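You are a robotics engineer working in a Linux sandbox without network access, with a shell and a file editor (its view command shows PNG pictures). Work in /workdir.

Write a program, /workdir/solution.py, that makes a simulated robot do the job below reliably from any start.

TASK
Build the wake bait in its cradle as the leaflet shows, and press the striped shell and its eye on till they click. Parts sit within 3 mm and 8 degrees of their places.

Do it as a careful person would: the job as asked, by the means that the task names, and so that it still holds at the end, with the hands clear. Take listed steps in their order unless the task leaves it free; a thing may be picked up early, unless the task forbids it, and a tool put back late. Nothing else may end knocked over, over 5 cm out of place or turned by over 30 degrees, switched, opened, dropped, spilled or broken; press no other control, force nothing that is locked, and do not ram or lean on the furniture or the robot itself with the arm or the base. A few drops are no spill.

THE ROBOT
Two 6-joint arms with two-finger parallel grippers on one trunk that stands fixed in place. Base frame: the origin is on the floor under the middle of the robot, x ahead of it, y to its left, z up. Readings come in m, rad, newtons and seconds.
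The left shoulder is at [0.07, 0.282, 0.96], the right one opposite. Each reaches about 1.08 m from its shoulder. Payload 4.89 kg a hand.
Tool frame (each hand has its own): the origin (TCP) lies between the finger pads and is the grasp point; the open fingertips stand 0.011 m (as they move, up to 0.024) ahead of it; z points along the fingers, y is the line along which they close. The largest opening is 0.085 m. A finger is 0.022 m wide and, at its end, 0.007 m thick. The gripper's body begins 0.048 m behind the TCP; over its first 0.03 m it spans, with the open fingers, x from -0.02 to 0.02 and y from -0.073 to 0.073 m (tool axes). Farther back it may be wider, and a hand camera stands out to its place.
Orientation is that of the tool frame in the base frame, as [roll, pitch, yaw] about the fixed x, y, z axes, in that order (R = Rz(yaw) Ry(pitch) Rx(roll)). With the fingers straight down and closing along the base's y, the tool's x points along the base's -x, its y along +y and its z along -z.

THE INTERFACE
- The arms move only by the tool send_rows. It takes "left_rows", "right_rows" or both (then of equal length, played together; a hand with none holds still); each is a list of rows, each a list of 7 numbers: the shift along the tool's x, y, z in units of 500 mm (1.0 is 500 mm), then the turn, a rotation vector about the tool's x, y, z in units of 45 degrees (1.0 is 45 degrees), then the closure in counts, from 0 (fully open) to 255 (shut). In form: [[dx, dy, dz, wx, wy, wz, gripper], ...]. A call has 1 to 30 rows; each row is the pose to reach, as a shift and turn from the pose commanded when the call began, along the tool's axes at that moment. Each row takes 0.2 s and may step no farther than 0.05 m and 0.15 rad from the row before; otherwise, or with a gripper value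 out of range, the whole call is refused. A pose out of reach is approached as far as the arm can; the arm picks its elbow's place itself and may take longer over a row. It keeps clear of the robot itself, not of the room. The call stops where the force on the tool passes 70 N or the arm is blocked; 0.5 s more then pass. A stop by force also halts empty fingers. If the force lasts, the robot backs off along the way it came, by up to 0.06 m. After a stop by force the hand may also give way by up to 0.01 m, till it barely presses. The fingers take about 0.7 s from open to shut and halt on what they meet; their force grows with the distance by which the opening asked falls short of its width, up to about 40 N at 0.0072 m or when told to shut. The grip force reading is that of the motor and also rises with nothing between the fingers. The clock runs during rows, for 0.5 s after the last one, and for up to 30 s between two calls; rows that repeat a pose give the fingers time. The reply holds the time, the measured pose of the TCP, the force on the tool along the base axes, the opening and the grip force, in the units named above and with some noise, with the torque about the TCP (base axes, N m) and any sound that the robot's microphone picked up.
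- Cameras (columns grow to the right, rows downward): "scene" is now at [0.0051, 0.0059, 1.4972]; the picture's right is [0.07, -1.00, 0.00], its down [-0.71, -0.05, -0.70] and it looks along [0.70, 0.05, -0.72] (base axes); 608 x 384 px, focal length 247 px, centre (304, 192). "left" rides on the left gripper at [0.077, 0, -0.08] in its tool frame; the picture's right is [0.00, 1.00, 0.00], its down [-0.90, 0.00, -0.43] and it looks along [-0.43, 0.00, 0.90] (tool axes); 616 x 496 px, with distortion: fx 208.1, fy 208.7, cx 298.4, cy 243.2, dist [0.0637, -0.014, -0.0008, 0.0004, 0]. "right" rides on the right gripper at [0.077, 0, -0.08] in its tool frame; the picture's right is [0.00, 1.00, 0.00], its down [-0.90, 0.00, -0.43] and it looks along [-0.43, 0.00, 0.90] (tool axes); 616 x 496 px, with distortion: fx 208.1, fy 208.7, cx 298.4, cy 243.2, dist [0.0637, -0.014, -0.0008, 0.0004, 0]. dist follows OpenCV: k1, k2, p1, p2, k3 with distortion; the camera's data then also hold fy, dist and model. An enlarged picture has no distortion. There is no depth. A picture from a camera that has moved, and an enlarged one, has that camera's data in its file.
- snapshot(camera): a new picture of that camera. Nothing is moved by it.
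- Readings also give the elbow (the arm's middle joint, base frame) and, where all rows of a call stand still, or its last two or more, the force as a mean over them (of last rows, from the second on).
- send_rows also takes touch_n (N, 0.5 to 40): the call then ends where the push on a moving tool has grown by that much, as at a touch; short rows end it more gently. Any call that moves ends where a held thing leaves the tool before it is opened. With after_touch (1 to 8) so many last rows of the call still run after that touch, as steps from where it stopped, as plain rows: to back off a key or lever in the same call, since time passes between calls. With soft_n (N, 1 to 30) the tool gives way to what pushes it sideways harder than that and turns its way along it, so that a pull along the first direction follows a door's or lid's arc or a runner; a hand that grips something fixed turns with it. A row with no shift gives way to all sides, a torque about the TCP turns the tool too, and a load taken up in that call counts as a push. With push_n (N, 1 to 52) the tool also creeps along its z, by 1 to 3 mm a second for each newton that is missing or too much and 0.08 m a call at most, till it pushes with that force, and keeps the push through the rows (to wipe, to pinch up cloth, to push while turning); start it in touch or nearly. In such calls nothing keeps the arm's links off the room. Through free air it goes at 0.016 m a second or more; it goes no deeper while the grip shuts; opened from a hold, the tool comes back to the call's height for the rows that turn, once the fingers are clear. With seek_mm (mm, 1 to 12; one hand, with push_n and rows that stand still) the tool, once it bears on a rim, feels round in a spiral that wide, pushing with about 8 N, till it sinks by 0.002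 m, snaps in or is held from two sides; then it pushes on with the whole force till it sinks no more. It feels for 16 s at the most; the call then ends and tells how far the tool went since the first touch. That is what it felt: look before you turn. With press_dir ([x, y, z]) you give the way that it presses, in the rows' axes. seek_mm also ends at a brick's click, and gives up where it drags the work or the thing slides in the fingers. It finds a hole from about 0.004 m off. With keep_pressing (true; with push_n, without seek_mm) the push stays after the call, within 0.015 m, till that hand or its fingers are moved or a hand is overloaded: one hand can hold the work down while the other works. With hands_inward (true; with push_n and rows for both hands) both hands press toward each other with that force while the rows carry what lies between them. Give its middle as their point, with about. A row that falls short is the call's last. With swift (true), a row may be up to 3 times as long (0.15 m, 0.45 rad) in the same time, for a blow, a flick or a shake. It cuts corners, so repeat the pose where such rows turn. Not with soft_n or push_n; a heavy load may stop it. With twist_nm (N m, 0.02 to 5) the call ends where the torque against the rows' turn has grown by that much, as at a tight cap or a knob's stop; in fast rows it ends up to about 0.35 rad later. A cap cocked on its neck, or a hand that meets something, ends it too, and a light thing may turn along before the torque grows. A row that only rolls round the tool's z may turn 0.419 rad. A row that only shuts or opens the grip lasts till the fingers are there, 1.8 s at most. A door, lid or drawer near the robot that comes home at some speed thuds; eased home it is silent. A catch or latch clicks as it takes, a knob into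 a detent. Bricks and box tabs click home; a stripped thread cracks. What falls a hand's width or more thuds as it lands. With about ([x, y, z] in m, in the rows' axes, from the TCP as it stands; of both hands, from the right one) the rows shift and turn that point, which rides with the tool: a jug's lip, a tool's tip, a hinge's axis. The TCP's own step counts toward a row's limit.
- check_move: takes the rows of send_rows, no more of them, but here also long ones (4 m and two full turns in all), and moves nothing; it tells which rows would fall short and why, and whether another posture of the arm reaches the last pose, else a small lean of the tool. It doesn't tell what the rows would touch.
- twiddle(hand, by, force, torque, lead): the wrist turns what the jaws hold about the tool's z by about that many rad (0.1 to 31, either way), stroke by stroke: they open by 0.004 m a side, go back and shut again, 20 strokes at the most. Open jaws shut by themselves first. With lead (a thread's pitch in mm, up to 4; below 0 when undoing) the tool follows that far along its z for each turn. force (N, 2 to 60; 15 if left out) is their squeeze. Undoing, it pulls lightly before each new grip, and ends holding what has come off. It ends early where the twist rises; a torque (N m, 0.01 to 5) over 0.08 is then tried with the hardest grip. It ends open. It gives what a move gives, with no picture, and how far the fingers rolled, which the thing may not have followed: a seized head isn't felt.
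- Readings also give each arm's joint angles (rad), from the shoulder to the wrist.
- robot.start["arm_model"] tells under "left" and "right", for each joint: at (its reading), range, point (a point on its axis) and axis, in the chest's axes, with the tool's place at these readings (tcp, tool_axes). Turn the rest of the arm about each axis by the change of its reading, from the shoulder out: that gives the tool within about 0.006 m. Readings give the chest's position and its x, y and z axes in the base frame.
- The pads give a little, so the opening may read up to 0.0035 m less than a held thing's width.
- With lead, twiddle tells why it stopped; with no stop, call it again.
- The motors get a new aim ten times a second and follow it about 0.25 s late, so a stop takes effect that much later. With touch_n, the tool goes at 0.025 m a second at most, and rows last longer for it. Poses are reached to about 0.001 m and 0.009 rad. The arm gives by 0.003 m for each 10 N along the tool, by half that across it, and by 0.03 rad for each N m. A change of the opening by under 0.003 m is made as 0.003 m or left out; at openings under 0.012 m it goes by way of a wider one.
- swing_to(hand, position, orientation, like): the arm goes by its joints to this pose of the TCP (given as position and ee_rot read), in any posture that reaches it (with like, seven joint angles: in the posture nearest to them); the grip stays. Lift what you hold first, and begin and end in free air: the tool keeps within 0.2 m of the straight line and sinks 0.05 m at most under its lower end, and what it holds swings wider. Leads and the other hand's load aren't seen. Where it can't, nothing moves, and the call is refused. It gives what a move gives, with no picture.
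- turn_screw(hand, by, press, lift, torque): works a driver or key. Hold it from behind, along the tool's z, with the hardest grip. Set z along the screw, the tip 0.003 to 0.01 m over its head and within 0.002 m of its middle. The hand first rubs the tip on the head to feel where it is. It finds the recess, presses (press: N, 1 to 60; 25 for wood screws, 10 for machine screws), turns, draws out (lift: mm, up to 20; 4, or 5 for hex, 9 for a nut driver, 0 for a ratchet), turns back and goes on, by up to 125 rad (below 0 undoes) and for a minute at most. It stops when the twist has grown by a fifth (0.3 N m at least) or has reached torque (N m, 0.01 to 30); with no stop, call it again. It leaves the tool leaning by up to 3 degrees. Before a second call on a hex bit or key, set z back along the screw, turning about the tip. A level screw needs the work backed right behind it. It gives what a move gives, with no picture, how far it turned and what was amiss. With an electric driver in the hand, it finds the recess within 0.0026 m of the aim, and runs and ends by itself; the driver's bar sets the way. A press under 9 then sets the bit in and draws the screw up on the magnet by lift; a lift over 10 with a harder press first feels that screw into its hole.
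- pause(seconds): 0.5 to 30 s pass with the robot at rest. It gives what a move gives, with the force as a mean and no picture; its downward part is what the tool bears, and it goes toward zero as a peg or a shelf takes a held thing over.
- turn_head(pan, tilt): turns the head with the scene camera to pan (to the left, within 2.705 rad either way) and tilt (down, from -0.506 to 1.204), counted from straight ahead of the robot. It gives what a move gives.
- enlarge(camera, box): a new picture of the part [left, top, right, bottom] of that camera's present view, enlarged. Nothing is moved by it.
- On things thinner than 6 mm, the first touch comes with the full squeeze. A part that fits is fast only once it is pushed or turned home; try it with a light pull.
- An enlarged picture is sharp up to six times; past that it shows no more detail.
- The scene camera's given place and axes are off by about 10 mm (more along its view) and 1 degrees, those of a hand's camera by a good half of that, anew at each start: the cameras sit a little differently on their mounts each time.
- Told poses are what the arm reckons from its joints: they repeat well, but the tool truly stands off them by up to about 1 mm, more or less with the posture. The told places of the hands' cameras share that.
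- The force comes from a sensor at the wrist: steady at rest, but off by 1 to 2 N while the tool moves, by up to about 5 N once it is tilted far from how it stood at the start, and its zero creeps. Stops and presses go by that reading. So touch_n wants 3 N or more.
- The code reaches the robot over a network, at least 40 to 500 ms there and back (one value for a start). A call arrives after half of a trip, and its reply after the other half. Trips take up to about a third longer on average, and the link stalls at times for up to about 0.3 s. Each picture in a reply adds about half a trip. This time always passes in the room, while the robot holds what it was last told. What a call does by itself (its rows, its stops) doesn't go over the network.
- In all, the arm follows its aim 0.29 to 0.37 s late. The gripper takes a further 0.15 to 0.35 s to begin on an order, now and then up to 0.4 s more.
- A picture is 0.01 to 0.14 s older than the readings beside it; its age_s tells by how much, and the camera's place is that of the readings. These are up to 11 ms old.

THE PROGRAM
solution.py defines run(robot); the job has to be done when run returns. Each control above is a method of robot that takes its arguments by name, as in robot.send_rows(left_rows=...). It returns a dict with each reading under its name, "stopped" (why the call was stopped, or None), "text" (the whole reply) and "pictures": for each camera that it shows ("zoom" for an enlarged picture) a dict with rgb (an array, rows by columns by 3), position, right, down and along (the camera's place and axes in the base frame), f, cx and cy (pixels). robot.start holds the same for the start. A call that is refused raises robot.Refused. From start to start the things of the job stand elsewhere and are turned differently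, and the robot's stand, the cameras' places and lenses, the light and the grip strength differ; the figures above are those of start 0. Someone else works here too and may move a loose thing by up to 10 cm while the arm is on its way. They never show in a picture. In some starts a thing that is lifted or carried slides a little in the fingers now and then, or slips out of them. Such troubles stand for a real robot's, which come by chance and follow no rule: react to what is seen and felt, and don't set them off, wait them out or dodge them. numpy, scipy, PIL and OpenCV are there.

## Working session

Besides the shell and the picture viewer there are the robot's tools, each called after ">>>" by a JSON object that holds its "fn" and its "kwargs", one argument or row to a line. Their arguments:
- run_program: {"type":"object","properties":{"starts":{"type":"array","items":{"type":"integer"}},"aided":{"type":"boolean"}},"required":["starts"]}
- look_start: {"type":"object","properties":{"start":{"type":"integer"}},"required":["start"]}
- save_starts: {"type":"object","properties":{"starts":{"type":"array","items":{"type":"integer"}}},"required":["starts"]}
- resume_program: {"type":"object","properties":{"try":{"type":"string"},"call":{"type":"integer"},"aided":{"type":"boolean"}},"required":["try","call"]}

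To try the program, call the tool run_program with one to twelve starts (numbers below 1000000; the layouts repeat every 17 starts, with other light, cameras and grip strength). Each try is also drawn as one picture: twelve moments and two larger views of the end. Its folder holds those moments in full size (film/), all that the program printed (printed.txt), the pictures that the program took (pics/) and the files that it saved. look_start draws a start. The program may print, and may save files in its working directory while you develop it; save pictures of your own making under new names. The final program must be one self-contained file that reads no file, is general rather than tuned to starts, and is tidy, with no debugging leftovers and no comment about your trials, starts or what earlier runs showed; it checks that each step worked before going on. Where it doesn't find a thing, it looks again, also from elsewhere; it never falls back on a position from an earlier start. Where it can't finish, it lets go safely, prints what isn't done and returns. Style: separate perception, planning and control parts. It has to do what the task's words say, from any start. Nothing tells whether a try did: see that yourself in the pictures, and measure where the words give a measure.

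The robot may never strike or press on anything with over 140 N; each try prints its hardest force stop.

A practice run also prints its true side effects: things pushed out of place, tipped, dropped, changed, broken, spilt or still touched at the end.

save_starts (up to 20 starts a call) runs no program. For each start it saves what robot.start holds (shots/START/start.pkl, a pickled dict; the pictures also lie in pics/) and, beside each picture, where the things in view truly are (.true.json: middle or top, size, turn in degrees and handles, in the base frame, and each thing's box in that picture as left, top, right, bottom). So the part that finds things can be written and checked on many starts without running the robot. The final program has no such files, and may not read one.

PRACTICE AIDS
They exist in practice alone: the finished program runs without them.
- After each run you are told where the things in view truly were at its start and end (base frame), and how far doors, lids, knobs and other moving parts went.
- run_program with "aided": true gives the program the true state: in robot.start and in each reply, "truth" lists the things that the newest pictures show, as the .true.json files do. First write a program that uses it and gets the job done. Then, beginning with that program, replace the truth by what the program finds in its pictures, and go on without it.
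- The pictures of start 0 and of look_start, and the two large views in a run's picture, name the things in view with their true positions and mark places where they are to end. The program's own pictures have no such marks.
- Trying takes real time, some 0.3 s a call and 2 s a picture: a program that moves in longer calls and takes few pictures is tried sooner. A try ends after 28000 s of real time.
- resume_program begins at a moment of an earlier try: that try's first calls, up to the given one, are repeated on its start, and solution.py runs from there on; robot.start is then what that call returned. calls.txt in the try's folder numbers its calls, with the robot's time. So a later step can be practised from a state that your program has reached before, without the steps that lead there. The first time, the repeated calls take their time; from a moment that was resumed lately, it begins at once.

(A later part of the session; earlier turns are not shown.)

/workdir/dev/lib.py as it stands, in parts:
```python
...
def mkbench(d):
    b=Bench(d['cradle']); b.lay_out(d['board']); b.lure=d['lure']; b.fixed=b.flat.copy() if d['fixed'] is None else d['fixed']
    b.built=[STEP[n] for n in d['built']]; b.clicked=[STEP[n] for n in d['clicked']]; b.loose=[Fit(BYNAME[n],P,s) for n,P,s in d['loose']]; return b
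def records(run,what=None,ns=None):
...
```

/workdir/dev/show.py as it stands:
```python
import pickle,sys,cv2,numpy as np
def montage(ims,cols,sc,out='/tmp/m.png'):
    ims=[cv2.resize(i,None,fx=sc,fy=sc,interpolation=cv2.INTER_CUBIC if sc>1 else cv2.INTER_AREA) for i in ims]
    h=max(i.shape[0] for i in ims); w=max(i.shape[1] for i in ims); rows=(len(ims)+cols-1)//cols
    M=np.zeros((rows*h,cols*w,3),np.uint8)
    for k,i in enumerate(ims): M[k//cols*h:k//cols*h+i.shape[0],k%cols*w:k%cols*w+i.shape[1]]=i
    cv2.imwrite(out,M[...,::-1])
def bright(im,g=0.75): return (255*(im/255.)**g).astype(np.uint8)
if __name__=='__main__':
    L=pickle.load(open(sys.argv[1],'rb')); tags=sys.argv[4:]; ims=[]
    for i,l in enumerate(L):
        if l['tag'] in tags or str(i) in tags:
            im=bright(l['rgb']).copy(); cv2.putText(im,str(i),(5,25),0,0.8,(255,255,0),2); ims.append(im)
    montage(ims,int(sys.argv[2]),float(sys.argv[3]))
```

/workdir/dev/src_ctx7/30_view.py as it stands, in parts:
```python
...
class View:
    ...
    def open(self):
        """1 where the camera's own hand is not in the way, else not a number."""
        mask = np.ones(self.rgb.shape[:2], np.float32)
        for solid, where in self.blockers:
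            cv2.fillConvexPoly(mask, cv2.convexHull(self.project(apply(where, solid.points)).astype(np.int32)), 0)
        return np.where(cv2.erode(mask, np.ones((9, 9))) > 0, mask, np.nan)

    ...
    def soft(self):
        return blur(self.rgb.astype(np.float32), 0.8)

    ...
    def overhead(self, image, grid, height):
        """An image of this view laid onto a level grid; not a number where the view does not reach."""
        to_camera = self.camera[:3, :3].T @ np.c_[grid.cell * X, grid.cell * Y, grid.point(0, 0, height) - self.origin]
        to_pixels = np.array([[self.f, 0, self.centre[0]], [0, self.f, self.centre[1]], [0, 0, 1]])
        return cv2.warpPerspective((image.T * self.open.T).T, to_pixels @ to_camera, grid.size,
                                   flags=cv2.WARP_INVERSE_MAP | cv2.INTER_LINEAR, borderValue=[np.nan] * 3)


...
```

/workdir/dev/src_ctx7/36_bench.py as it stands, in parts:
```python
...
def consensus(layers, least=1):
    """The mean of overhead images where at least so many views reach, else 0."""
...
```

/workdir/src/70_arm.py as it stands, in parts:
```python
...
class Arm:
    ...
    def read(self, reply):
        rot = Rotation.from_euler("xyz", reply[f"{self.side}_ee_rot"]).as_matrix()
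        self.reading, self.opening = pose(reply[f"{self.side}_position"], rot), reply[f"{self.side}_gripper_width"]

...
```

```bash
cd /workdir; cat src/90_job.py; cat dev/lib.py; cat dev/trace.py; cat dev/record.py; cat dev/v.py; nproc; free -g
```

```text
# ======================================================================================
# The job
# ======================================================================================

class Job:
    """Works through the steps of the leaflet, one action at a time, each chosen by what is known of the bench."""

    ACTIONS_PER_STEP, TRIES_PER_GRIP = 40, 3

    def __init__(self, crew):
        self.crew, self.bench, self.planner = crew, crew.bench, crew.planner
        self.surveyor = Surveyor(crew)
        self.fitter = Fitter(crew, self.surveyor)
        self.inspected = False

    def build(self):
        for preparation in (self.surveyor.calibrate, self.surveyor.find_board):
            if not any(self.attempt(preparation) for _ in range(4)):
                raise Trouble("the bench cannot be made out")
        actions = collections.Counter()
        while self.bench.pending():
            step = self.bench.pending()[0]
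            actions[step] += 1
            if actions[step] > self.ACTIONS_PER_STEP:
                raise Trouble(f"the {step.name} failed too often")
            self.attempt(self.advance, step)

    def attempt(self, action, *arguments):
        """Carry out an action and return whether it worked; where it fails, note what has to be looked at again."""
        try:
            action(*arguments)
            return True
        except (Trouble, ValueError) as trouble:
            print(f"Setback: {trouble}.")
            self.inspected = False
            self.bench.stale |= isinstance(trouble, (Surprise, ValueError))
            if isinstance(trouble, Slip):
                self.fitter.write_off(trouble.arm)
            return False

    def advance(self, step):
        bench, holder = self.bench, self.crew.holder()
        unseen = [part for part in bench.loose if not part.support]
        placed = [part for part in bench.loose if part.shape is step.shape and bench.seated(step, part.pose)]
        if holder:
            self.carry_on(holder, step)
        elif bench.stale:
            self.surveyor.take_stock()
        elif unseen:
            self.surveyor.find_again(unseen[0])
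        elif step in bench.built:
            self.fitter.press(step)
        elif placed:
            bench.build(step, placed[0])
        elif step is UPPER_SHELL and not self.inspected and not any(map(bench.over_cradle, bench.loose)):
            self.surveyor.inspect()
            self.inspected = True
        else:
            self.fetch(step)

    def fetch(self, step):
        """Pick up the handiest part for a step, one that lies on the cradle first, or draw one nearer."""
        parts = [part for part in self.bench.loose if part.shape is step.shape]
        if not parts:
            raise Surprise(f"there is no {step.shape.name} to be seen")
        options = []
        for part in [part for part in parts if self.bench.over_cradle(part)] or parts:
            options.append((*self.planner.from_bench(part, step), part))
            if options[-1][0] < 1.5:
                break
        cost, route, part = cheaper(*options)
        raking = self.planner.rake(part)[1] if cost > (3 if part.shape in SHELLS else 12) else None
        if raking:
            hand, stance, pull = raking
            self.fitter.rake(self.crew.arms[hand], part, stance, pull)
        elif route:
            self.fitter.pick(self.crew.arms[route.hand], part, route.pick)
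        else:
            raise Surprise(f"no hand gets at the {part.shape.name}")

    def carry_on(self, arm, step):
        """Put in the part that a hand holds, pass it on, or set it aside."""
        route = None
        if not self.bench.stale and arm.load.tries < self.TRIES_PER_GRIP:
            route = self.planner.from_hand(self.crew.arms.index(arm), arm.tool, arm.load, step)
        if route and route.put:
            self.fitter.insert(arm, step, route.put)
        elif route and route.handover:
            self.fitter.hand_over(arm, route)
        else:
            self.fitter.set_down(arm)

    def finish(self):
        """Set down what is still held, take the hands away, and tell what is not done."""
        for arm in self.crew.arms:
            if arm.load:
                self.attempt(self.fitter.set_down, arm)
        for arm in self.crew.arms:
            self.attempt(self.crew.park, arm)
        left = ", ".join(step.name for step in self.bench.pending())
        print(f"Not done: {left}." if left else "The wake bait is built; the striped shell and the eye have clicked.")


def run(robot):
    arms, job = [Arm(robot, side) for side in ("left", "right")], None
    try:
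        for arm in arms:
            arm.follow(arm.kin.between(arm.tool, arm.home, 0.035, 0.1))
        job = Job(Crew(arms, Bench(sight_cradle(robot))))
        job.build()
    except Trouble as trouble:
        print(f"Stopped: {trouble}." + ("" if job else " Nothing is built."))
    finally:
        if job:
            job.finish()
"""offline library: current src + loaders of run logs"""
import sys,os,glob,pickle,time
exec(''.join(open(f).read() for f in sorted(glob.glob('/workdir/src/*.py'))))
sys.path.insert(0,'/workdir/dev')
from show import montage,bright
np.set_printoptions(precision=2,suppress=True,linewidth=190)
def desc(T): return f"{(place(T)*1e3).round(1)} rpy {Rotation.from_matrix(T[:3,:3]).as_euler('xyz',degrees=True).round(1)}"
def stream(path):
    with open(path,'rb') as f:
        while True:
            try: yield pickle.load(f)
            except (EOFError,pickle.UnpicklingError): return
@functools.lru_cache(maxsize=2)
def tape(run): return list(stream(f'/workdir/runs/{run}/tape.pkl'))
class Lens: correction=np.eye(4)
def mkview(run,l):
    r=tape(run)[l['n']][2]; p=r['pictures']['zoom']; c=l['camera']; L=Lens(); L.board_colour=l['colour']
    v=View(dict(p,rgb=cv2.imdecode(p['rgb'],cv2.IMREAD_COLOR),position=c[:3,3],right=c[:3,0],down=c[:3,1],along=c[:3,2]),L,hand_solids(l['tool'],l['opening']))
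    v.tool=l['tool']; v.truth=r.get('truth',[]); v.n=l['n']; return v
BYNAME={s.name:s for s in PINCHES}; STEP={s.name:s for s in STEPS}
def mkbench(d):
    b=Bench(d['cradle']); b.lay_out(d['board']); b.lure=d['lure']; b.fixed=b.flat.copy() if d['fixed'] is None else d['fixed']
    b.built=[STEP[n] for n in d['built']]; b.clicked=[STEP[n] for n in d['clicked']]; b.loose=[Fit(BYNAME[n],P,s) for n,P,s in d['loose']]; return b
def records(run,what=None,ns=None):
    for r in stream(f'/workdir/runs/{run}/log.pkl'):
        if (what is None or r['what'] in what) and (ns is None or r['n'] in ns):
            r['views']=[mkview(run,l) for l in r['views']]; r['run']=run; r['truth']=T=[]
            for v in r['views']:
                for t in v.truth:
                    if all(t['name']!=o['name'] or np.linalg.norm(np.subtract(t['centre'],o['centre']))>0.004 for o in T): T.append(t)
            for k in('shape','kind'):
                if k in r: r[k]=globals()[r[k]]
            yield r
def centre(shape,at): return apply(at,[0.012,0,0]) if shape is HANGER else place(at)
def terr(shape,at,truth):
    T=[(np.linalg.norm(centre(shape,at)-t['centre']),i) for i,t in enumerate(truth) if shape.name.split()[0] in t['name']]
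    return (min(T)[0]*1e3,truth[min(T)[1]]) if T else (999,None)
def overlay(view,items,sc=1,step=1e-3,blockers=()):
    im=cv2.resize(bright(view.rgb),None,fx=sc,fy=sc,interpolation=cv2.INTER_CUBIC)
    for shape,at in items:
        m=marks(shape,at,view,step,blockers)
        for u,k in zip(view.project(apply(at,m.points)),m.kind): cv2.circle(im,tuple(((u+.5)*sc*16-8).astype(int)),12,[(0,255,255),(255,0,255),(0,255,0)][k],-1,cv2.LINE_AA,4)
    return im
def logged(): return sorted(os.path.basename(os.path.dirname(p)) for p in glob.glob('/workdir/runs/*/log.pkl') if p>'/workdir/runs/027')
OLD=[0,2,3,5,6,7,8,10,11,13,16]
def old(s):
    import json
    d=pickle.load(open(f'/workdir/runs/{"024" if s!=8 else "023"}_start{s}/out.pkl','rb')); R=pickle.load(open('/workdir/dev/recal.pkl','rb'))[s]; L=[]
    for (c,b),c2 in zip(d['lens'],R[1]): l=Lens(); l.correction=c2; l.board_colour=b; L.append(l)
    def mk(l):
        c=l['told']; v=View(dict(l,position=c[:3,3],right=c[:3,0],down=c[:3,1],along=c[:3,2]),L[l['lens']],hand_solids(l['tool'],FULL_OPENING)); v.tool=l['tool']; return v
    V=[mk(l) for l in d['survey']]
    c,bo,fx,LL=pickle.load(open(f'/workdir/dev/bench{s}.pkl','rb'))
    pts=apply(bo,corners(np.linspace(-.16,.16,17),np.linspace(-.27,.27,28),(0,)))
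    for l in L: l.board_colour=median_colour([v for v in V if v.lens is l],pts)
    th={}
    for cam in ('scene','right','left'):
        for t in json.load(open(f'/workdir/shots/{s}/pics/000_{cam}.true.json'))['things']: th[(t['name'],tuple(t['centre']))]=t
    T=list(th.values()); bench=dict(cradle=c,board=bo,lure=c@shift(z=SHELL_DEPTH),fixed=fx,built=[],clicked=[],loose=[(n,P,1) for n,P in LL if 'shell' in n])
    out=[dict(what='sweep',run=f'old{s}',n=0,views=V,truth=T,bench=dict(bench,loose=[]),after=bench)]
    for i,(t,ls) in enumerate(d['close']):
        sh=[x for x in PINCHES if x.name in t['name']][0]; spot=np.array(t['centre'])
        if sh is HANGER:
            P=[P for n,P in LL if n=='hanger' and np.linalg.norm(centre(HANGER,P)-spot)<0.008]
            spot=place(P[0]) if P else spot
        out.append(dict(what='close',run=f'old{s}',n=i,views=[mk(l) for l in ls],truth=T,bench=bench,kind=sh,spot=spot))
    return out
def everything(what):
    for s in OLD: yield from (r for r in old(s) if r['what'] in what)
    for run in logged(): yield from records(run,what)
import pickle,copy,os,time,traceback,sys,resource
np.set_printoptions(precision=2,suppress=True,linewidth=190)
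def desc(T): return f"{(place(T)*1e3).round(1)} rpy {Rotation.from_matrix(T[:3,:3]).as_euler('xyz',degrees=True).round(1)}"
def _pack(r):
    r=dict(r)
    if 'pictures' in r: r['pictures']={k:dict(p,rgb=cv2.imencode('.png',p['rgb'],[cv2.IMWRITE_PNG_COMPRESSION,1])[1]) for k,p in r['pictures'].items()}
    return r
def _unpack(r):
    r=dict(r)
    if 'pictures' in r: r['pictures']={k:dict(p,rgb=cv2.imdecode(p['rgb'],cv2.IMREAD_COLOR)) for k,p in r['pictures'].items()}
    return r
class EndOfTape(BaseException): pass
def read_tape(path):
    with open(path,'rb') as f:
        while True:
            try: yield pickle.load(f)
            except EOFError: return
class Tape:
    def __init__(self,robot,path=None,upto=10**9):
        self.robot=robot; self.n=0; self.upto=upto if path else 0; self.Refused=getattr(robot,'Refused',RuntimeError)
        self.old=read_tape(path) if path else None
        self.start=_unpack(next(self.old)) if path else robot.start
        self.out=open('tape.pkl','wb') if robot else None; self.put(_pack(self.start)); self.last=self.start; self.truth=[]; self.clock=0
    def put(self,x):
        if self.out: pickle.dump(x,self.out); self.out.flush()
    def __getattr__(self,name):
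        def call(**kw):
            self.n+=1
            if self.n<=self.upto:
                e=next(self.old,None)
                if e is None: raise EndOfTape('end')
                if e[0]!=name: raise EndOfTape(f'call {self.n}: {name} but tape has {e[0]}')
                self.put(e); r=_unpack(e[2])
            elif self.robot is None: raise EndOfTape('upto')
            else:
                r=getattr(self.robot,name)(**kw); self.put((name,kw,_pack(r)))
            self.last=r; self.clock=r.get('clock',self.clock)
            if name=='enlarge': self.truth=r.get('truth',[])
            if r.get('heard'): note('   heard',r['heard'])
            if r.get('stopped') and 'as was asked' not in r['stopped']: note('   STOPPED',r['stopped'])
            return r
        return call
class G: tape=None; f=None; job=None; hook=None
def note(*a):
    print(f'[{G.tape.n:4d} {time.process_time():5.0f}]',*a,file=G.f,flush=True)
_fit=fit; KEYS=(SLUG,BALL,HANGER,EYE,LIP)
def fit(shape,at,views,reaches,slack,*a,**k):
    r=_fit(shape,at,views,reaches,slack,*a,**k); who=sys._getframe(1).f_code.co_name
    if who in('approach','refit_base','sits','confirm','hand_over'):
        note('   fit',who,shape.name,'%.2f'%r.support,'moved',desc(inv(at)@r.pose) if who!='approach' else (place(r.pose)-place(at))*1e3,tnear(r) if shape in KEYS else '')
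        if G.hook: G.hook(who,shape,at,views,r,a,k)
    return r
_in_hand=in_hand
def in_hand(shape,held,tool,view,*a):
    r=_in_hand(shape,held,tool,view,*a); h=inv(tool)@r.pose
    note('   in hand',shape.name,'%.2f'%r.support,desc(h),'change',(place(h)-place(held))*1e3,np.degrees(rotvec(h@inv(held))).round(1),tnear(r))
    if G.hook: G.hook('in_hand',shape,tool@held,[view],r,(),{})
    return r
_find_large=find_large
def find_large(shape,*a,**k):
    r=_find_large(shape,*a,**k); note('   large',shape.name,'%.2f'%r.support,desc(r.pose)); return r
_close_up=close_up
def close_up(kind,views,spot,floor):
    r=_close_up(kind,views,spot,floor)
    note('   close',(spot*1e3).round(),*(['%s %.2f/%.2f=%.3f %s'%(r.shape.name,r.likeness,r.support,r.promise,desc(r.pose)),tnear(r)] if r else [kind[0].name,'nothing']))
    return r
def tnear(r):
    c=apply(r.pose,[0.012,0,0]) if r.shape is HANGER else place(r.pose)
    T=[(np.linalg.norm(c-t['centre']),t) for t in G.tape.truth if r.shape.name.split()[0] in t['name']]
    if not T: return ''
    e,t=min(T,key=lambda x:x[0]); return 'TRUE e%.1f t%s'%(e*1e3,t.get('tilt')) if e<0.015 else 'false'
_calibrate=calibrate
def calibrate(s,g):
    r=_calibrate(s,g); note('   calibrated',len(s),desc(r[0]),'%.2f'%(r[1]*1e3)); return r
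def lean(T): return 'lean %d/%d yaw %d'%(np.degrees(np.arcsin(T[2,0].clip(-1,1))),np.degrees(np.arcsin(T[2,1].clip(-1,1))),np.degrees(heading(T@DOWN)))
def short(x):
    if isinstance(x,Arm): return x.side
    if isinstance(x,Step): return '<'+x.name+'>'
    if isinstance(x,Fit): return f'{x.shape.name}@{(place(x.pose)*1e3).round()}'
    if isinstance(x,Stance): return f'({lean(x.tool)} w{x.width*1e3:.0f} o{x.opening*1e3:.0f})'
    if isinstance(x,Route): return 'route['+' '.join(['LR'[x.hand]]+[k+short(v) for k,v in(('pick',x.pick),('put',x.put)) if v]+(['HANDOVER'] if x.handover else []))+']'
    if isinstance(x,(float,np.floating)): return '%.2f'%x
    if isinstance(x,tuple): return '('+' '.join(map(short,x))+')'
    if isinstance(x,np.ndarray) and x.shape==(3,): return str((x*1e3).round())
    return '' if isinstance(x,(np.ndarray,list,Load)) else str(x)[:30]
def spy(cls,name,after=None,before=True):
    f=getattr(cls,name)
    def g(self,*a,**k):
        if before: note(name,*map(short,a))
        try: r=f(self,*a,**k)
        except Trouble as e:
            if before: note('!!',name,type(e).__name__,e)
            raise
        except Exception:
            if before: note('!! EXC',name,traceback.format_exc())
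            raise
        if after: after(self,a,r)
        return r
    setattr(cls,name,g)
def truths(names=None):
    return ' | '.join(f"{t['name'].split()[-1]} {t['centre']} y{t.get('yaw')} t{t.get('tilt')}" for t in G.tape.truth if names is None or any(n in t['name'] for n in names))
for n in('pick','set_down','rake','hand_over','insert','press','write_off'): spy(Fitter,n)
for n in('calibrate','find_board','find_again','inspect'): spy(Surveyor,n)
spy(Surveyor,'take_stock',lambda s,a,r:note('   missing',[(k.name,s.bench.missing(k)) for k in PINCHES if s.bench.missing(k)],'rss',resource.getrusage(0).ru_maxrss//1000))
for n in('from_bench','from_hand','rake'): spy(Planner,n,lambda s,a,r,n=n:note('   plan',n,*map(short,a[:1]),short(r)),False)
def _low(s,a,r):
    b=G.job.bench; t='   lower touch %s F %s'%(r,G.tape.last.get(s.side+'_ft_force'))
    if s.load: st=b.pending()[0]; t+=' part-seat %s'%(apply(inv(b.lure),place(s.tool@s.load.held))*1e3-apply(inv(b.lure),place(b.seat(st)))*1e3)
    else: t+=' tip z %.1f'%((s.tool[2,3]-tip_reach(0)-b.lure[2,3])*1e3)
    note(t)
spy(Arm,'lower',_low,False)
spy(Arm,'feel',lambda s,a,r:r and sys._getframe(2).f_code.co_name!='lower' and note('   touched',(place(s.tool)-place(a[0]))*1e3),False)
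spy(Arm,'push',lambda s,a,r:note('   push',a,G.tape.last.get(s.side+'_ft_force'),'z %.1f'%((s.tool[2,3]-tip_reach(0)-G.job.bench.lure[2,3])*1e3)),False)
spy(Arm,'jaws',lambda s,a,r:a[0]<0.085 and note('   jaws %.1f -> %.1f'%(a[0]*1e3,s.opening*1e3)),False)
spy(Surveyor,'hints',lambda s,a,r:r and note('   hints',' '.join('%s%.2f'%(h.shape.name[0],h.promise) for h in r[:30])),False)
_adv=Job.advance
def _adv2(s,st):
    try: _adv(s,st)
    except Trouble as e:
        if 'no hand' in str(e) or 'there is no' in str(e): note('!!',e)
        raise
    except Exception: note('!! EXC',traceback.format_exc()); raise
Job.advance=_adv2
spy(Job,'__init__',lambda s,a,r:setattr(G,'job',s),False)
spy(Bench,'build',lambda s,a,r:note('BUILT',a[0].name),False)
_run=run
def run(robot,path=None,upto=10**9):
    if robot is not None and os.path.exists('/workdir/dev/resume.txt'):
        path,upto=open('/workdir/dev/resume.txt').read().split(); path=f'/workdir/runs/{path}/tape.pkl'; upto=int(upto)
    G.f=open('trace.txt','w') if robot is not None else sys.stdout; G.tape=Tape(robot,path,upto)
    try: _run(G.tape)
    except Exception: traceback.print_exc(); traceback.print_exc(file=G.f)
    note('end clock',G.tape.clock); print('calls',G.tape.n,'cpu %.0f'%time.process_time(),'clock',G.tape.clock,'rss',resource.getrusage(0).ru_maxrss//1000)
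# records perception inputs for offline work
def _pv(v): return dict(n=v.n,camera=v.camera,colour=v.lens.board_colour.copy(),tool=v.blockers[0][1],opening=v.opening)
def _pb(b,full=False): return dict(cradle=b.cradle,lure=b.lure,board=b.board,fixed=(b.fixed*1e3).astype(np.float16) if 0 else (b.fixed.astype(np.float32) if full else None),built=[s.name for s in b.built],clicked=[s.name for s in b.clicked],loose=[(p.shape.name,p.pose,p.support) for p in b.loose])
_SN={id(v):k for k,v in list(globals().items()) if isinstance(v,Shape)}
def _rec(what,views,**k):
    with open(globals().get('LOGPATH','log.pkl'),'ab') as f: pickle.dump(dict(what=what,n=G.tape.n,views=[_pv(v) for v in views],**k),f)
_look=Arm.look
def _look2(self,*a):
    v=_look(self,*a); v.n=G.tape.n; v.opening=self.opening; return v
Arm.look=_look2
_mb=Surveyor.map_bench
def _mb2(self,views):
    b=_pb(self.bench); r=_mb(self,views); _rec('sweep',views,bench=b,after=_pb(self.bench,True)); return r
Surveyor.map_bench=_mb2
_id=Surveyor.identify
def _id2(self,kind,views,spot):
    _rec('close',views,bench=_pb(self.bench),kind=_SN[id(kind[0])],spot=spot); return _id(self,kind,views,spot)
Surveyor.identify=_id2
def _hook(who,shape,at,views,r,a,k):
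    if who!='close': _rec(who,views,shape=_SN[id(shape)],at=at,pose=r.pose,support=r.support,bench=_pb(G.job.bench))
G.hook=_hook
import sys
NOAUTO=1
exec(open('/workdir/dev/replay.py').read())
want=[int(x) for x in sys.argv[2:]]
ims=[]
for i,e in enumerate(read_tape(f'/workdir/runs/{sys.argv[1]}/tape.pkl')):
    if i in want and e[0]=='enlarge': ims.append(bright(_unpack(e[2])['pictures']['zoom']['rgb']))
    if i>max(want): break
print(len(ims)); montage(ims,3,0.8)
2
               total        used        free      shared  buff/cache   available
Mem:               3           0           2           0           0           3
Swap:              0           0           0
```

```bash
cd /workdir; ls -la --time-style=full-iso runs | tail -12; for s in 0 3 4 5 7 8; do echo == $s; cat runs/028_start$s/printed.txt | sort | uniq -c | sort -rn | head -12; done; cat dev/replay.py; cat dev/off.py | head -50
```

```text
drwxr-xr-x  4 agent agent 4096 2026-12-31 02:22:55.505710842 +0000 027_start0
drwxr-xr-x  4 agent agent 4096 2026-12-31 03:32:35.101887130 +0000 027_start10
drwxr-xr-x  4 agent agent 4096 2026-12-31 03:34:11.261891186 +0000 027_start2
drwxr-xr-x  4 agent agent 4096 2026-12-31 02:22:57.197710913 +0000 027_start3
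drwxr-xr-x  4 agent agent 4096 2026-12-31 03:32:35.105887130 +0000 027_start4
drwxr-xr-x  4 agent agent 4096 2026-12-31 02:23:12.277711549 +0000 027_start5
drwxr-xr-x  4 agent agent 4096 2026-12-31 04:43:35.742066837 +0000 028_start0
drwxr-xr-x  4 agent agent 4096 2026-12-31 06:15:42.678299954 +0000 028_start3
drwxr-xr-x  4 agent agent 4096 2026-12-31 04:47:35.662076956 +0000 028_start4
drwxr-xr-x  4 agent agent 4096 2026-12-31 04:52:10.810088561 +0000 028_start5
drwxr-xr-x  4 agent agent 4096 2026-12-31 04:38:24.158053695 +0000 028_start7
drwxr-xr-x  4 agent agent 4096 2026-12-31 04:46:54.898075237 +0000 028_start8
== 0
      2 Setback: no hand gets at the slug.
      1 calls 637 cpu 178 clock 1243.5 rss 684
      1 The wake bait is built; the striped shell and the eye have clicked.
      1 Setback: the slug is not where it was.
== 3
     20 Setback: no hand gets at the hanger.
      9 Setback: the hanger is not to be seen in the left hand.
      2 Setback: a part slipped out of the left hand.
      1 calls 2745 cpu 2309 clock 6544.8 rss 743
      1 Stopped: the tail hanger failed too often.
      1 Not done: tail hanger, front slug, middle slug, rear slug, middle ball, front ball, rear ball, diving lip, striped shell, eye.
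== 4
      1 calls 698 cpu 211 clock 1583.3 rss 609
      1 The wake bait is built; the striped shell and the eye have clicked.
      1 Setback: a part slipped out of the left hand.
== 5
      8 Setback: the lip is not where it was.
      1 calls 921 cpu 295 clock 1875.3 rss 648
      1 Stopped: the diving lip failed too often.
      1 Setback: a part slipped out of the right hand.
      1 Setback: a part slipped out of the left hand.
      1 Not done: diving lip, striped shell, eye.
== 7
      1 calls 510 cpu 117 clock 1039.3 rss 672
      1 The wake bait is built; the striped shell and the eye have clicked.
== 8
      1 calls 659 cpu 162 clock 1502.8 rss 673
      1 The wake bait is built; the striped shell and the eye have clicked.
      1 Setback: there is no free way for the hand.
      1 Setback: the slug is not where it was.
      1 Setback: a part slipped out of the left hand.
"""python3 -i dev/replay.py RUN [UPTO]: replays a tape offline through solution.py"""
import sys,os
os.makedirs('/tmp/replay',exist_ok=True); os.chdir('/tmp/replay')
import glob
exec(''.join(open(f).read() for f in sorted(glob.glob('/workdir/src/*.py'))+['/workdir/dev/trace.py']))
sys.path.insert(0,'/workdir/dev')
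from show import montage,bright
def overlay(view,items,sc=1,step=1e-3,blockers=()):
    im=cv2.resize(bright(view.rgb),None,fx=sc,fy=sc,interpolation=cv2.INTER_CUBIC)
    for shape,at in items:
        m=marks(shape,at,view,step,blockers)
        for u,k in zip(view.project(apply(at,m.points)),m.kind): cv2.circle(im,tuple(((u+.5)*sc*16-8).astype(int)),12,[(0,255,255),(255,0,255),(0,255,0)][k],-1,cv2.LINE_AA,4)
    return im
def replay(name,upto=10**9):
    Job.finish=lambda s:None
    try: run(None,f'/workdir/runs/{name}/tape.pkl',upto)
    except EndOfTape as e: print('END OF TAPE',e)
if __name__=='__main__' and len(sys.argv)>1 and not globals().get('NOAUTO'): replay(sys.argv[1],int(sys.argv[2]) if len(sys.argv)>2 else 10**9)
import glob,pickle,sys,time
exec(''.join(open(f).read() for f in sorted(glob.glob('/workdir/src/*.py'))))
sys.path.insert(0,'/workdir/dev')
from show import montage,bright
np.set_printoptions(precision=3,suppress=True,linewidth=170)
def cams(start):
    d=pickle.load(open(f'/workdir/shots/{start%17}/start.pkl','rb')); c=np.array(d['chest position'])
    return {h:HandCamera(d['pictures'][h],pose(d['arm_model'][h]['tcp']+c,np.transpose(d['arm_model'][h]['tool_axes']))) for h in('left','right')}
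def overlay(view,items,crop=None,sc=1,step=1e-3):
    im=cv2.resize(bright(view.rgb),None,fx=sc,fy=sc,interpolation=cv2.INTER_CUBIC)
    for shape,at in items:
        m=marks(shape,at,view,step)
        for u,k in zip(view.project(apply(at,m.points)),m.kind): cv2.circle(im,tuple(((u+.5)*sc*16-8).astype(int)),12,[(0,255,255),(255,0,255),(0,255,0)][k],-1,cv2.LINE_AA,4)
    if crop is not None:
        c,h=crop; u=(view.project(c)*sc).astype(int); im=cv2.getRectSubPix(im,(h,h),(float(u[0]),float(u[1])))
    return im
def desc(T): return f"{place(T)*1e3} rpy {Rotation.from_matrix(T[:3,:3]).as_euler('xyz',degrees=True)}"

def loadlog(run):
    L=pickle.load(open(f'/workdir/runs/{run}/log.pkl','rb')); V=[]
    for l in L:
        c=l['camera']; v=View(dict(l,position=c[:3,3],right=c[:3,0],down=c[:3,1],along=c[:3,2]),np.eye(4),[(box(*b),l['tool']) for b in hand_blocks(l['w']) if b[2][1]>-80]); v.tool=l['tool']; v.tag=l['tag']; v.hand=l['hand']; v.w=l['w']; V.append(v)
    return V

import json
def truths(s):
    th={}
    for c in ('scene','right','left'):
        for t in json.load(open(f'/workdir/shots/{s%17}/pics/000_{c}.true.json'))['things']: th[(t['name'],tuple(t['centre']))]=t
    return list(th.values())
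def kins(s):
    d=pickle.load(open(f'/workdir/shots/{s%17}/start.pkl','rb')); return {h:Kinematics(d['arm_model'][h],np.array(d['chest position'])) for h in('left','right')}
```

```bash
cd /workdir; grep -n -v "^\[.*\]    \(hints\|large\|close\|jaws\)" runs/028_start0/trace.txt | cut -c1-210 | sed -n 1,135p
```

```text
2:[   4     1] calibrate
17:[  35     6]    calibrated 12 [709.6 -49.3 765.2] rpy [0.  0.  0.8] 0.88
18:[  35     6] find_board
20:[  37     7] take_stock
37:[ 146    57]    missing [] rss 379
38:[ 146    58]    plan from_bench pocketed shell@[891. 155. 768.] (0.12 route[L pick(lean 0/0 yaw 92 w53 o64) put(lean 0/0 yaw -179 w53 o57)])
39:[ 146    58] pick left pocketed shell@[891. 155. 768.] (lean 0/0 yaw 92 w53 o64)
41:[ 149    58]    fit approach pocketed shell 0.99 moved [-0.   -0.06 -0.08] 
43:[ 154    59]    in hand pocketed shell 0.99 [ 7.9  0.3 11.7] rpy [-179.6    0.1   -0.2] change [0.16 0.31 0.01] [ 0.4  0.1 -0.2] TRUE e10.1 t1
44:[ 154    59]    plan from_hand 0 route[L put(lean 0/0 yaw -179 w53 o57)]
45:[ 154    59] insert left <pocketed shell> (lean 0/0 yaw -179 w53 o57)
46:[ 157    59]    in hand pocketed shell 0.97 [ 7.9  0.3 11.7] rpy [-179.6   -0.1   -0.2] change [-0.03  0.01  0.03] [-0.  -0.1  0. ] TRUE e9.9 t0
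47:[ 158    59]    fit refit_base cradle 1.00 moved [ 1.1 -0.1  0.2] rpy [-0.1  0.   0.1] 
48:[ 161    59]    lower touch True F [-0.6, 0.0, 1.2] part-seat [ 0.39 -0.37  0.39]
50:[ 164    59]    fit sits pocketed shell 0.98 moved [ 0.3 -0.9  0.7] rpy [ 1.3 -0.  -0.1] 
51:[ 164    59] BUILT pocketed shell
52:[ 164    60]    plan from_bench hanger@[ 646. -160.  759.] (0.47 route[L pick(lean 0/0 yaw -16 w10 o21) put(lean 0/-1 yaw -149 w10 o14)])
53:[ 164    60] pick left hanger@[ 646. -160.  759.] (lean 0/0 yaw -16 w10 o21)
55:[ 168    60]    fit approach hanger 0.98 moved [ 0.26 -0.29  0.05] TRUE e1.1 t0
57:[ 173    60]    in hand hanger 1.00 [-6.   0.4 26.7] rpy [-179.6    0.  -149.5] change [ 0.12  0.4  -0.05] [-0.3 -0.2  0.5] TRUE e1.4 t0
58:[ 173    61]    plan from_hand 0 route[L put(lean 0/-1 yaw -148 w10 o14)]
59:[ 173    61] insert left <nose hanger> (lean 0/-1 yaw -148 w10 o14)
60:[ 175    61]    in hand hanger 0.98 [-6.   0.5 26.6] rpy [-179.5    0.2 -149.4] change [ 0.05  0.06 -0.1 ] [-0.  -0.3  0.2] TRUE e2.1 t2
61:[ 176    61]    fit refit_base pocketed shell 0.89 moved [-0.1  0.3  0.4] rpy [ 1.   0.1 -0. ] 
62:[ 183    61]    lower touch False F [0.5, -0.2, 0.5] part-seat [ 0.13 -0.53 -0.29]
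64:[ 186    61]    fit sits hanger 0.99 moved [0.1 0.6 0.4] rpy [-0.9  1.   0.5] TRUE e1.7 t2
65:[ 186    61] BUILT nose hanger
66:[ 186    61]    plan from_bench hanger@[885. -36. 758.] (0.37 route[R pick(lean 0/0 yaw -86 w10 o21) put(lean 1/0 yaw -89 w10 o14)])
67:[ 186    61] pick right hanger@[885. -36. 758.] (lean 0/0 yaw -86 w10 o21)
69:[ 190    62]    fit approach hanger 0.94 moved [ 0.22 -0.19  0.36] TRUE e1.4 t0
71:[ 195    62]    in hand hanger 0.98 [-0.4  0.3 26.1] rpy [ 179.8   -0.1 -179.8] change [-0.37  0.28  0.1 ] [0.2 0.1 0.2] TRUE e1.1 t0
72:[ 195    62]    plan from_hand 1 route[R put(lean 0/0 yaw -89 w10 o14)]
73:[ 195    62] insert right <front belly hanger> (lean 0/0 yaw -89 w10 o14)
74:[ 197    62]    in hand hanger 0.98 [-0.3  0.3 26.1] rpy [ 179.9    0.1 -179.8] change [ 0.04  0.04 -0.08] [-0.2 -0.2 -0. ] TRUE e1.4 t1
75:[ 198    63]    fit refit_base pocketed shell 0.99 moved [-1.2  0.7  0.2] rpy [1.4 0.2 0.3] 
76:[ 202    63]    lower touch False F [0.9, -0.8, 1.1] part-seat [-0.4  -0.37 -0.36]
78:[ 205    63]    fit sits hanger 0.90 moved [ 0.1 -0.1 -0.1] rpy [ 0.1  0.2 -0.3] TRUE e0.9 t2
79:[ 205    63] BUILT front belly hanger
80:[ 205    63]    plan from_bench hanger@[ 898. -181.  758.] (0.22 route[R pick(lean 0/0 yaw -55 w10 o21) put(lean 1/0 yaw -88 w10 o14)])
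81:[ 205    63] pick right hanger@[ 898. -181.  758.] (lean 0/0 yaw -55 w10 o21)
83:[ 208    63]    fit approach hanger 0.92 moved [ 0.18 -0.02  0.43] TRUE e1.5 t0
85:[ 213    63]    in hand hanger 0.99 [ 0.3  0.5 27. ] rpy [-178.6   -0.3  179.6] change [ 0.15  0.49 -0.16] [-1.4  0.3 -0.4] TRUE e1.3 t1
86:[ 213    64]    plan from_hand 1 route[R put(lean 1/-1 yaw -89 w10 o14)]
87:[ 213    64] insert right <rear belly hanger> (lean 1/-1 yaw -89 w10 o14)
88:[ 215    64]    in hand hanger 0.99 [ 0.3  0.5 27.1] rpy [-178.6   -0.4  179.9] change [-0.01  0.03  0.01] [-0.   0.   0.2] TRUE e1.0 t1
89:[ 216    64]    fit refit_base pocketed shell 0.99 moved [-0.1 -0.3  0.3] rpy [ 1.3 -0.   0.1] 
90:[ 222    64]    lower touch False F [1.0, -0.2, 1.2] part-seat [0.38 0.08 0.27]
92:[ 225    64]    fit sits hanger 0.87 moved [-0.3  0.4 -0.4] rpy [-0.2  0.1 -0.1] TRUE e1.6 t2
93:[ 225    64] BUILT rear belly hanger
94:[ 225    65]    plan from_bench hanger@[975. 101. 749.] (3.33 route[L pick(lean 37/1 yaw -165 w10 o21)])
95:[ 225    65] pick left hanger@[975. 101. 749.] (lean 37/1 yaw -165 w10 o21)
97:[ 230    65]    fit approach hanger 0.92 moved [ 1.39 -0.84  0.34] TRUE e0.5 t3
99:[ 235    65]    in hand hanger 0.98 [-11.7   0.3  22.8] rpy [149.4  25.8 128.2] change [ 0.2   0.29 -0.52] [0.9 0.8 0.7] TRUE e0.8 t3
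100:[ 235    66]    plan from_hand 0 route[L]
101:[ 235    66] set_down left
102:[ 237    66]    lower touch True F [-0.3, 1.8, 1.8] part-seat [ 88.17  92.21 -26.52]
104:[ 239    66] find_again hanger@[874.  46. 759.]
105:[ 246    67]    fit confirm hanger 0.92 moved [ 0.6  0.4 -0.1] rpy [-0.4  1.   2.6] TRUE e1.0 t0
106:[ 246    67]    plan from_bench hanger@[874.  46. 759.] (0.23 route[L pick(lean 0/0 yaw 106 w10 o21) put(lean 0/-1 yaw -178 w10 o14)])
107:[ 246    67] pick left hanger@[874.  46. 759.] (lean 0/0 yaw 106 w10 o21)
109:[ 250    67]    fit approach hanger 0.93 moved [-0.35 -0.23  0.07] TRUE e0.8 t0
111:[ 255    67]    in hand hanger 0.95 [-0.4  0.4 26.4] rpy [-179.9   -0.7    0. ] change [-0.07  0.37  0.22] [ 0.1 -0.7  0. ] TRUE e0.9 t0
112:[ 255    68]    plan from_hand 0 route[L put(lean 0/-1 yaw -178 w10 o14)]
113:[ 255    68] insert left <tail hanger> (lean 0/-1 yaw -178 w10 o14)
114:[ 258    68]    in hand hanger 0.96 [-0.3  0.4 26.2] rpy [-180.    -0.9   -0.7] change [ 0.08  0.05 -0.15] [-0.1 -0.3 -0.7] TRUE e1.2 t1
115:[ 259    68]    fit refit_base pocketed shell 0.82 moved [ 1.1 -0.8  0.4] rpy [ 1.1 -0.1  0.2] 
116:[ 262    68]    lower touch False F [1.6, 0.7, 2.0] part-seat [-0.41  0.22 -0.84]
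118:[ 265    68]    fit sits hanger 0.93 moved [-0.5  0.3  0.3] rpy [ 0.5  0.  -0.7] TRUE e1.7 t2
119:[ 265    68] BUILT tail hanger
120:[ 265    69]    plan from_bench slug@[693. 329. 745.] (inf None)
121:[ 265    69]    plan from_bench slug@[748. 243. 758.] (0.73 route[L pick(lean 0/0 yaw 89 w11 o22) put(lean 0/0 yaw -133 w11 o15)])
122:[ 265    69] pick left slug@[748. 243. 758.] (lean 0/0 yaw 89 w11 o22)
124:[ 269    69]    fit approach slug 0.87 moved [ 0.84 -0.93  0.51] TRUE e0.8 t0
126:[ 274    70]    in hand slug 1.00 [-8.9  0.3 25.7] rpy [-178.5    0.6  -90. ] change [-0.39  0.34 -0.18] [ 0.6 -1.5  0. ] TRUE e0.7 t0
127:[ 274    70]    plan from_hand 0 route[L put(lean 0/0 yaw 121 w11 o15)]
128:[ 274    70] insert left <front slug> (lean 0/0 yaw 121 w11 o15)
129:[ 276    70]    in hand slug 0.99 [-9.   0.4 25.8] rpy [-178.5    0.6  -90. ] change [-0.07  0.02  0.08] [ 0. -0. -0.] TRUE e1.4 t1
130:[ 277    70]    fit refit_base pocketed shell 0.98 moved [-0.8  0.   0.6] rpy [2.  0.1 0.3] 
131:[ 283    70]    lower touch False F [0.0, 0.5, 1.0] part-seat [ 0.14  0.37 -0.03]
133:[ 286    70]    fit sits slug 0.77 moved [-0.1 -0.  -0.3] rpy [-0.2 -0.1 -0. ] TRUE e0.8 t2
134:[ 286    70] BUILT front slug
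135:[ 286    71]    plan from_bench slug@[693. 329. 745.] (inf None)
136:[ 286    73]    plan from_bench slug@[742. 316. 750.] (1.11 route[L pick(lean 0/0 yaw 87 w11 o22) put(lean 1/-1 yaw -118 w11 o15)])
137:[ 286    73] pick left slug@[742. 316. 750.] (lean 0/0 yaw 87 w11 o22)
139:[ 289    73]    fit approach slug 0.91 moved [-0.15 -0.5   0.1 ] TRUE e1.0 t0
141:[ 294    73]    in hand slug 0.98 [-8.1  0.4 26.3] rpy [-179.7    0.2  -90. ] change [-0.13  0.36  0.04] [ 0.2 -0.3 -0. ] TRUE e0.4 t0
142:[ 294    73]    plan from_hand 0 route[L put(lean 1/0 yaw -118 w11 o15)]
143:[ 294    73] insert left <middle slug> (lean 1/0 yaw -118 w11 o15)
144:[ 297    74]    in hand slug 0.96 [-8.1  0.4 26.2] rpy [-179.6    0.2  -90. ] change [ 0.04  0.03 -0.06] [ 0.  -0.1  0. ] TRUE e1.3 t2
145:[ 298    74]    fit refit_base pocketed shell 0.99 moved [0.6 0.  0.2] rpy [ 1.3  0.  -0.1] 
146:[ 301    74]    lower touch False F [-0.3, 1.3, 1.0] part-seat [ 0.06 -0.23  0.05]
148:[ 304    74]    fit sits slug 0.92 moved [-0.1  0.4  0.2] rpy [-0.3 -0.4 -0.2] TRUE e1.2 t2
149:[ 304    74] BUILT middle slug
150:[ 304    75]    plan from_bench slug@[693. 329. 745.] (inf None)
151:[ 304    75]    plan rake slug@[693. 329. 745.] (inf None)
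152:[ 304    75] !! no hand gets at the slug
153:[ 304    75] take_stock
159:[ 351    97]    missing [] rss 632
160:[ 351    99]    plan from_bench slug@[694. 329. 746.] (inf None)
161:[ 351    99]    plan rake slug@[694. 329. 746.] (inf None)
162:[ 351    99] !! no hand gets at the slug
163:[ 351    99] take_stock
171:[ 400   142]    missing [] rss 632
172:[ 400   145]    plan from_bench slug@[694. 329. 746.] (7.57 route[L pick(lean 9/-2 yaw -91 w11 o22)])
173:[ 400   145] pick left slug@[694. 329. 746.] (lean 9/-2 yaw -91 w11 o22)
175:[ 404   145]    fit approach slug 0.04 moved [-0.2   0.62 -0.01] TRUE e2.2 t90
176:[ 404   145] !! pick Trouble the slug is not where it was
177:[ 404   145] find_again slug@[694. 329. 746.]
178:[ 411   146]    fit confirm slug 0.76 moved [-0.1 -0.9 -0. ] rpy [0.2 0.1 0.3] TRUE e1.4 t90
179:[ 411   149]    plan from_bench slug@[694. 329. 746.] (8.93 route[L pick(lean -9/2 yaw 88 w11 o22)])
180:[ 411   149] pick left slug@[694. 329. 746.] (lean -9/2 yaw 88 w11 o22)
182:[ 415   149]    fit approach slug 0.90 moved [-0.3  -0.29  0.45] TRUE e1.4 t90
184:[ 420   149]    in hand slug 0.99 [-7.7  0.5 24.8] rpy [-100.3   14.6  -93.2] change [0.02 0.49 0.2 ] [-0.1 -0.  -0.6] TRUE e1.1 t90
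185:[ 420   152]    plan from_hand 0 route[L]
186:[ 420   152] set_down left
187:[ 423   152]    lower touch True F [-0.1, 0.5, 1.4] part-seat [130.41 101.83 -28.09]
189:[ 425   152] find_again slug@[863.  48. 756.]
190:[ 432   153]    fit confirm slug 0.54 moved [0.9 0.6 0.1] rpy [ 1.2 -1.2 -0.3] TRUE e2.5 t90
192:[ 432   157]    plan from_bench slug@[862.  50. 755.] (3.84 route[L pick(lean 0/1 yaw 44 w11 o22) HANDOVER])
193:[ 432   157] pick left slug@[862.  50. 755.] (lean 0/1 yaw 44 w11 o22)
195:[ 436   157]    fit approach slug 0.90 moved [-0.4   0.25  0.3 ] TRUE e0.6 t90
197:[ 441   157]    in hand slug 0.98 [-11.9   0.4  22.2] rpy [ 90.1 -45.  -89.5] change [-0.13  0.35  0.06] [-0.  -0.1  0.6] TRUE e1.0 t90
198:[ 441   159]    plan from_hand 0 route[L HANDOVER]
199:[ 441   159] hand_over left route[L HANDOVER]
200:[ 444   159]    in hand slug 0.97 [-12.    0.4  22.4] rpy [ 90.2 -45.  -89.6] change [-0.15  0.03  0.18] [-0. -0. -0.] TRUE e0.9 t131
202:[ 448   160]    fit hand_over slug 0.57 moved [ 1.  -0.5 -0. ] rpy [ 0.2 -0.2 -0.1] TRUE e0.8 t131
205:[ 455   160]    in hand slug 0.95 [ 1.2  0.4 26.6] rpy [179.5  -0.3 -45. ] change [1.15 0.39 0.35] [-0.6  0.2 -0. ] TRUE e1.0 t131
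206:[ 455   160]    plan from_hand 1 route[R put(lean 0/0 yaw -13 w11 o15)]
207:[ 455   160] insert right <rear slug> (lean 0/0 yaw -13 w11 o15)
208:[ 458   160]    in hand slug 0.96 [ 1.3  0.4 26.4] rpy [179.4  -0.4 -45. ] change [ 0.15 -0.02 -0.25] [-0.1 -0.1  0. ] TRUE e1.1 t179
209:[ 459   160]    fit refit_base pocketed shell 1.00 moved [0.5 0.4 0.5] rpy [1.6 0.1 0.1] 
210:[ 462   160]    lower touch False F [0.9, -1.1, 1.9] part-seat [0.26 0.33 0.47]
212:[ 465   161]    fit sits slug 0.80 moved [ 0.1  0.  -0.5] rpy [-0.3  0.1 -0. ] TRUE e1.2 t178
213:[ 465   161] BUILT rear slug
214:[ 465   161]    plan from_bench ball@[720. 206. 766.] (0.90 route[L pick(lean 0/-3 yaw 59 w14 o25) put(lean 1/0 yaw -88 w14 o18)])
```

```bash
cd /workdir; cat dev/show.py; cat > /tmp/t1.py <<'EOF'
exec(open('/workdir/dev/lib.py').read())
ims=[]
for run,ns in (('028_start0',None),('028_start3',None)):
    for r in records(run,('sweep',)):
        b=mkbench(r['after'])
        im=np.dstack([consensus(v.overhead(v.soft[...,c],b.grid,b.table) for v in r['views']) for c in range(3)])
        im=bright(im.clip(0,255).astype(np.uint8)).copy()
        m=(b.fixed>b.flat+0.03).astype(np.uint8)
        cs,_=cv2.findContours(m,cv2.RETR_LIST,cv2.CHAIN_APPROX_NONE); cv2.drawContours(im,cs,-1,(255,0,0),1)
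        m=((b.fixed>b.flat+0.003)&(b.fixed<b.flat+0.03)).astype(np.uint8)
        cs,_=cv2.findContours(m,cv2.RETR_LIST,cv2.CHAIN_APPROX_NONE); cv2.drawContours(im,cs,-1,(0,255,255),1)
        ims.append(np.ascontiguousarray(np.transpose(im,(1,0,2))[::-1,::-1]))
        print(run,r['n'],len(r['views']),[ (t['name'],t['centre'],t['size'],t.get('yaw')) for t in r['truth'] if max(t['size'])>0.2])
        break
montage(ims,2,1.1)
EOF
python3 /tmp/t1.py
```

```text
import pickle,sys,cv2,numpy as np
def montage(ims,cols,sc,out='/tmp/m.png'):
    ims=[cv2.resize(i,None,fx=sc,fy=sc,interpolation=cv2.INTER_CUBIC if sc>1 else cv2.INTER_AREA) for i in ims]
    h=max(i.shape[0] for i in ims); w=max(i.shape[1] for i in ims); rows=(len(ims)+cols-1)//cols
    M=np.zeros((rows*h,cols*w,3),np.uint8)
    for k,i in enumerate(ims): M[k//cols*h:k//cols*h+i.shape[0],k%cols*w:k%cols*w+i.shape[1]]=i
    cv2.imwrite(out,M[...,::-1])
def bright(im,g=0.75): return (255*(im/255.)**g).astype(np.uint8)
if __name__=='__main__':
    L=pickle.load(open(sys.argv[1],'rb')); tags=sys.argv[4:]; ims=[]
    for i,l in enumerate(L):
        if l['tag'] in tags or str(i) in tags:
            im=bright(l['rgb']).copy(); cv2.putText(im,str(i),(5,25),0,0.8,(255,255,0),2); ims.append(im)
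    montage(ims,int(sys.argv[2]),float(sys.argv[3]))Traceback (most recent call last):
  File "/tmp/t1.py", line 13, in <module>
    print(run,r['n'],len(r['views']),[ (t['name'],t['centre'],t['size'],t.get('yaw')) for t in r['truth'] if max(t['size'])>0.2])
                                                                                                                 ~^^^^^^^^
KeyError: 'size'
```

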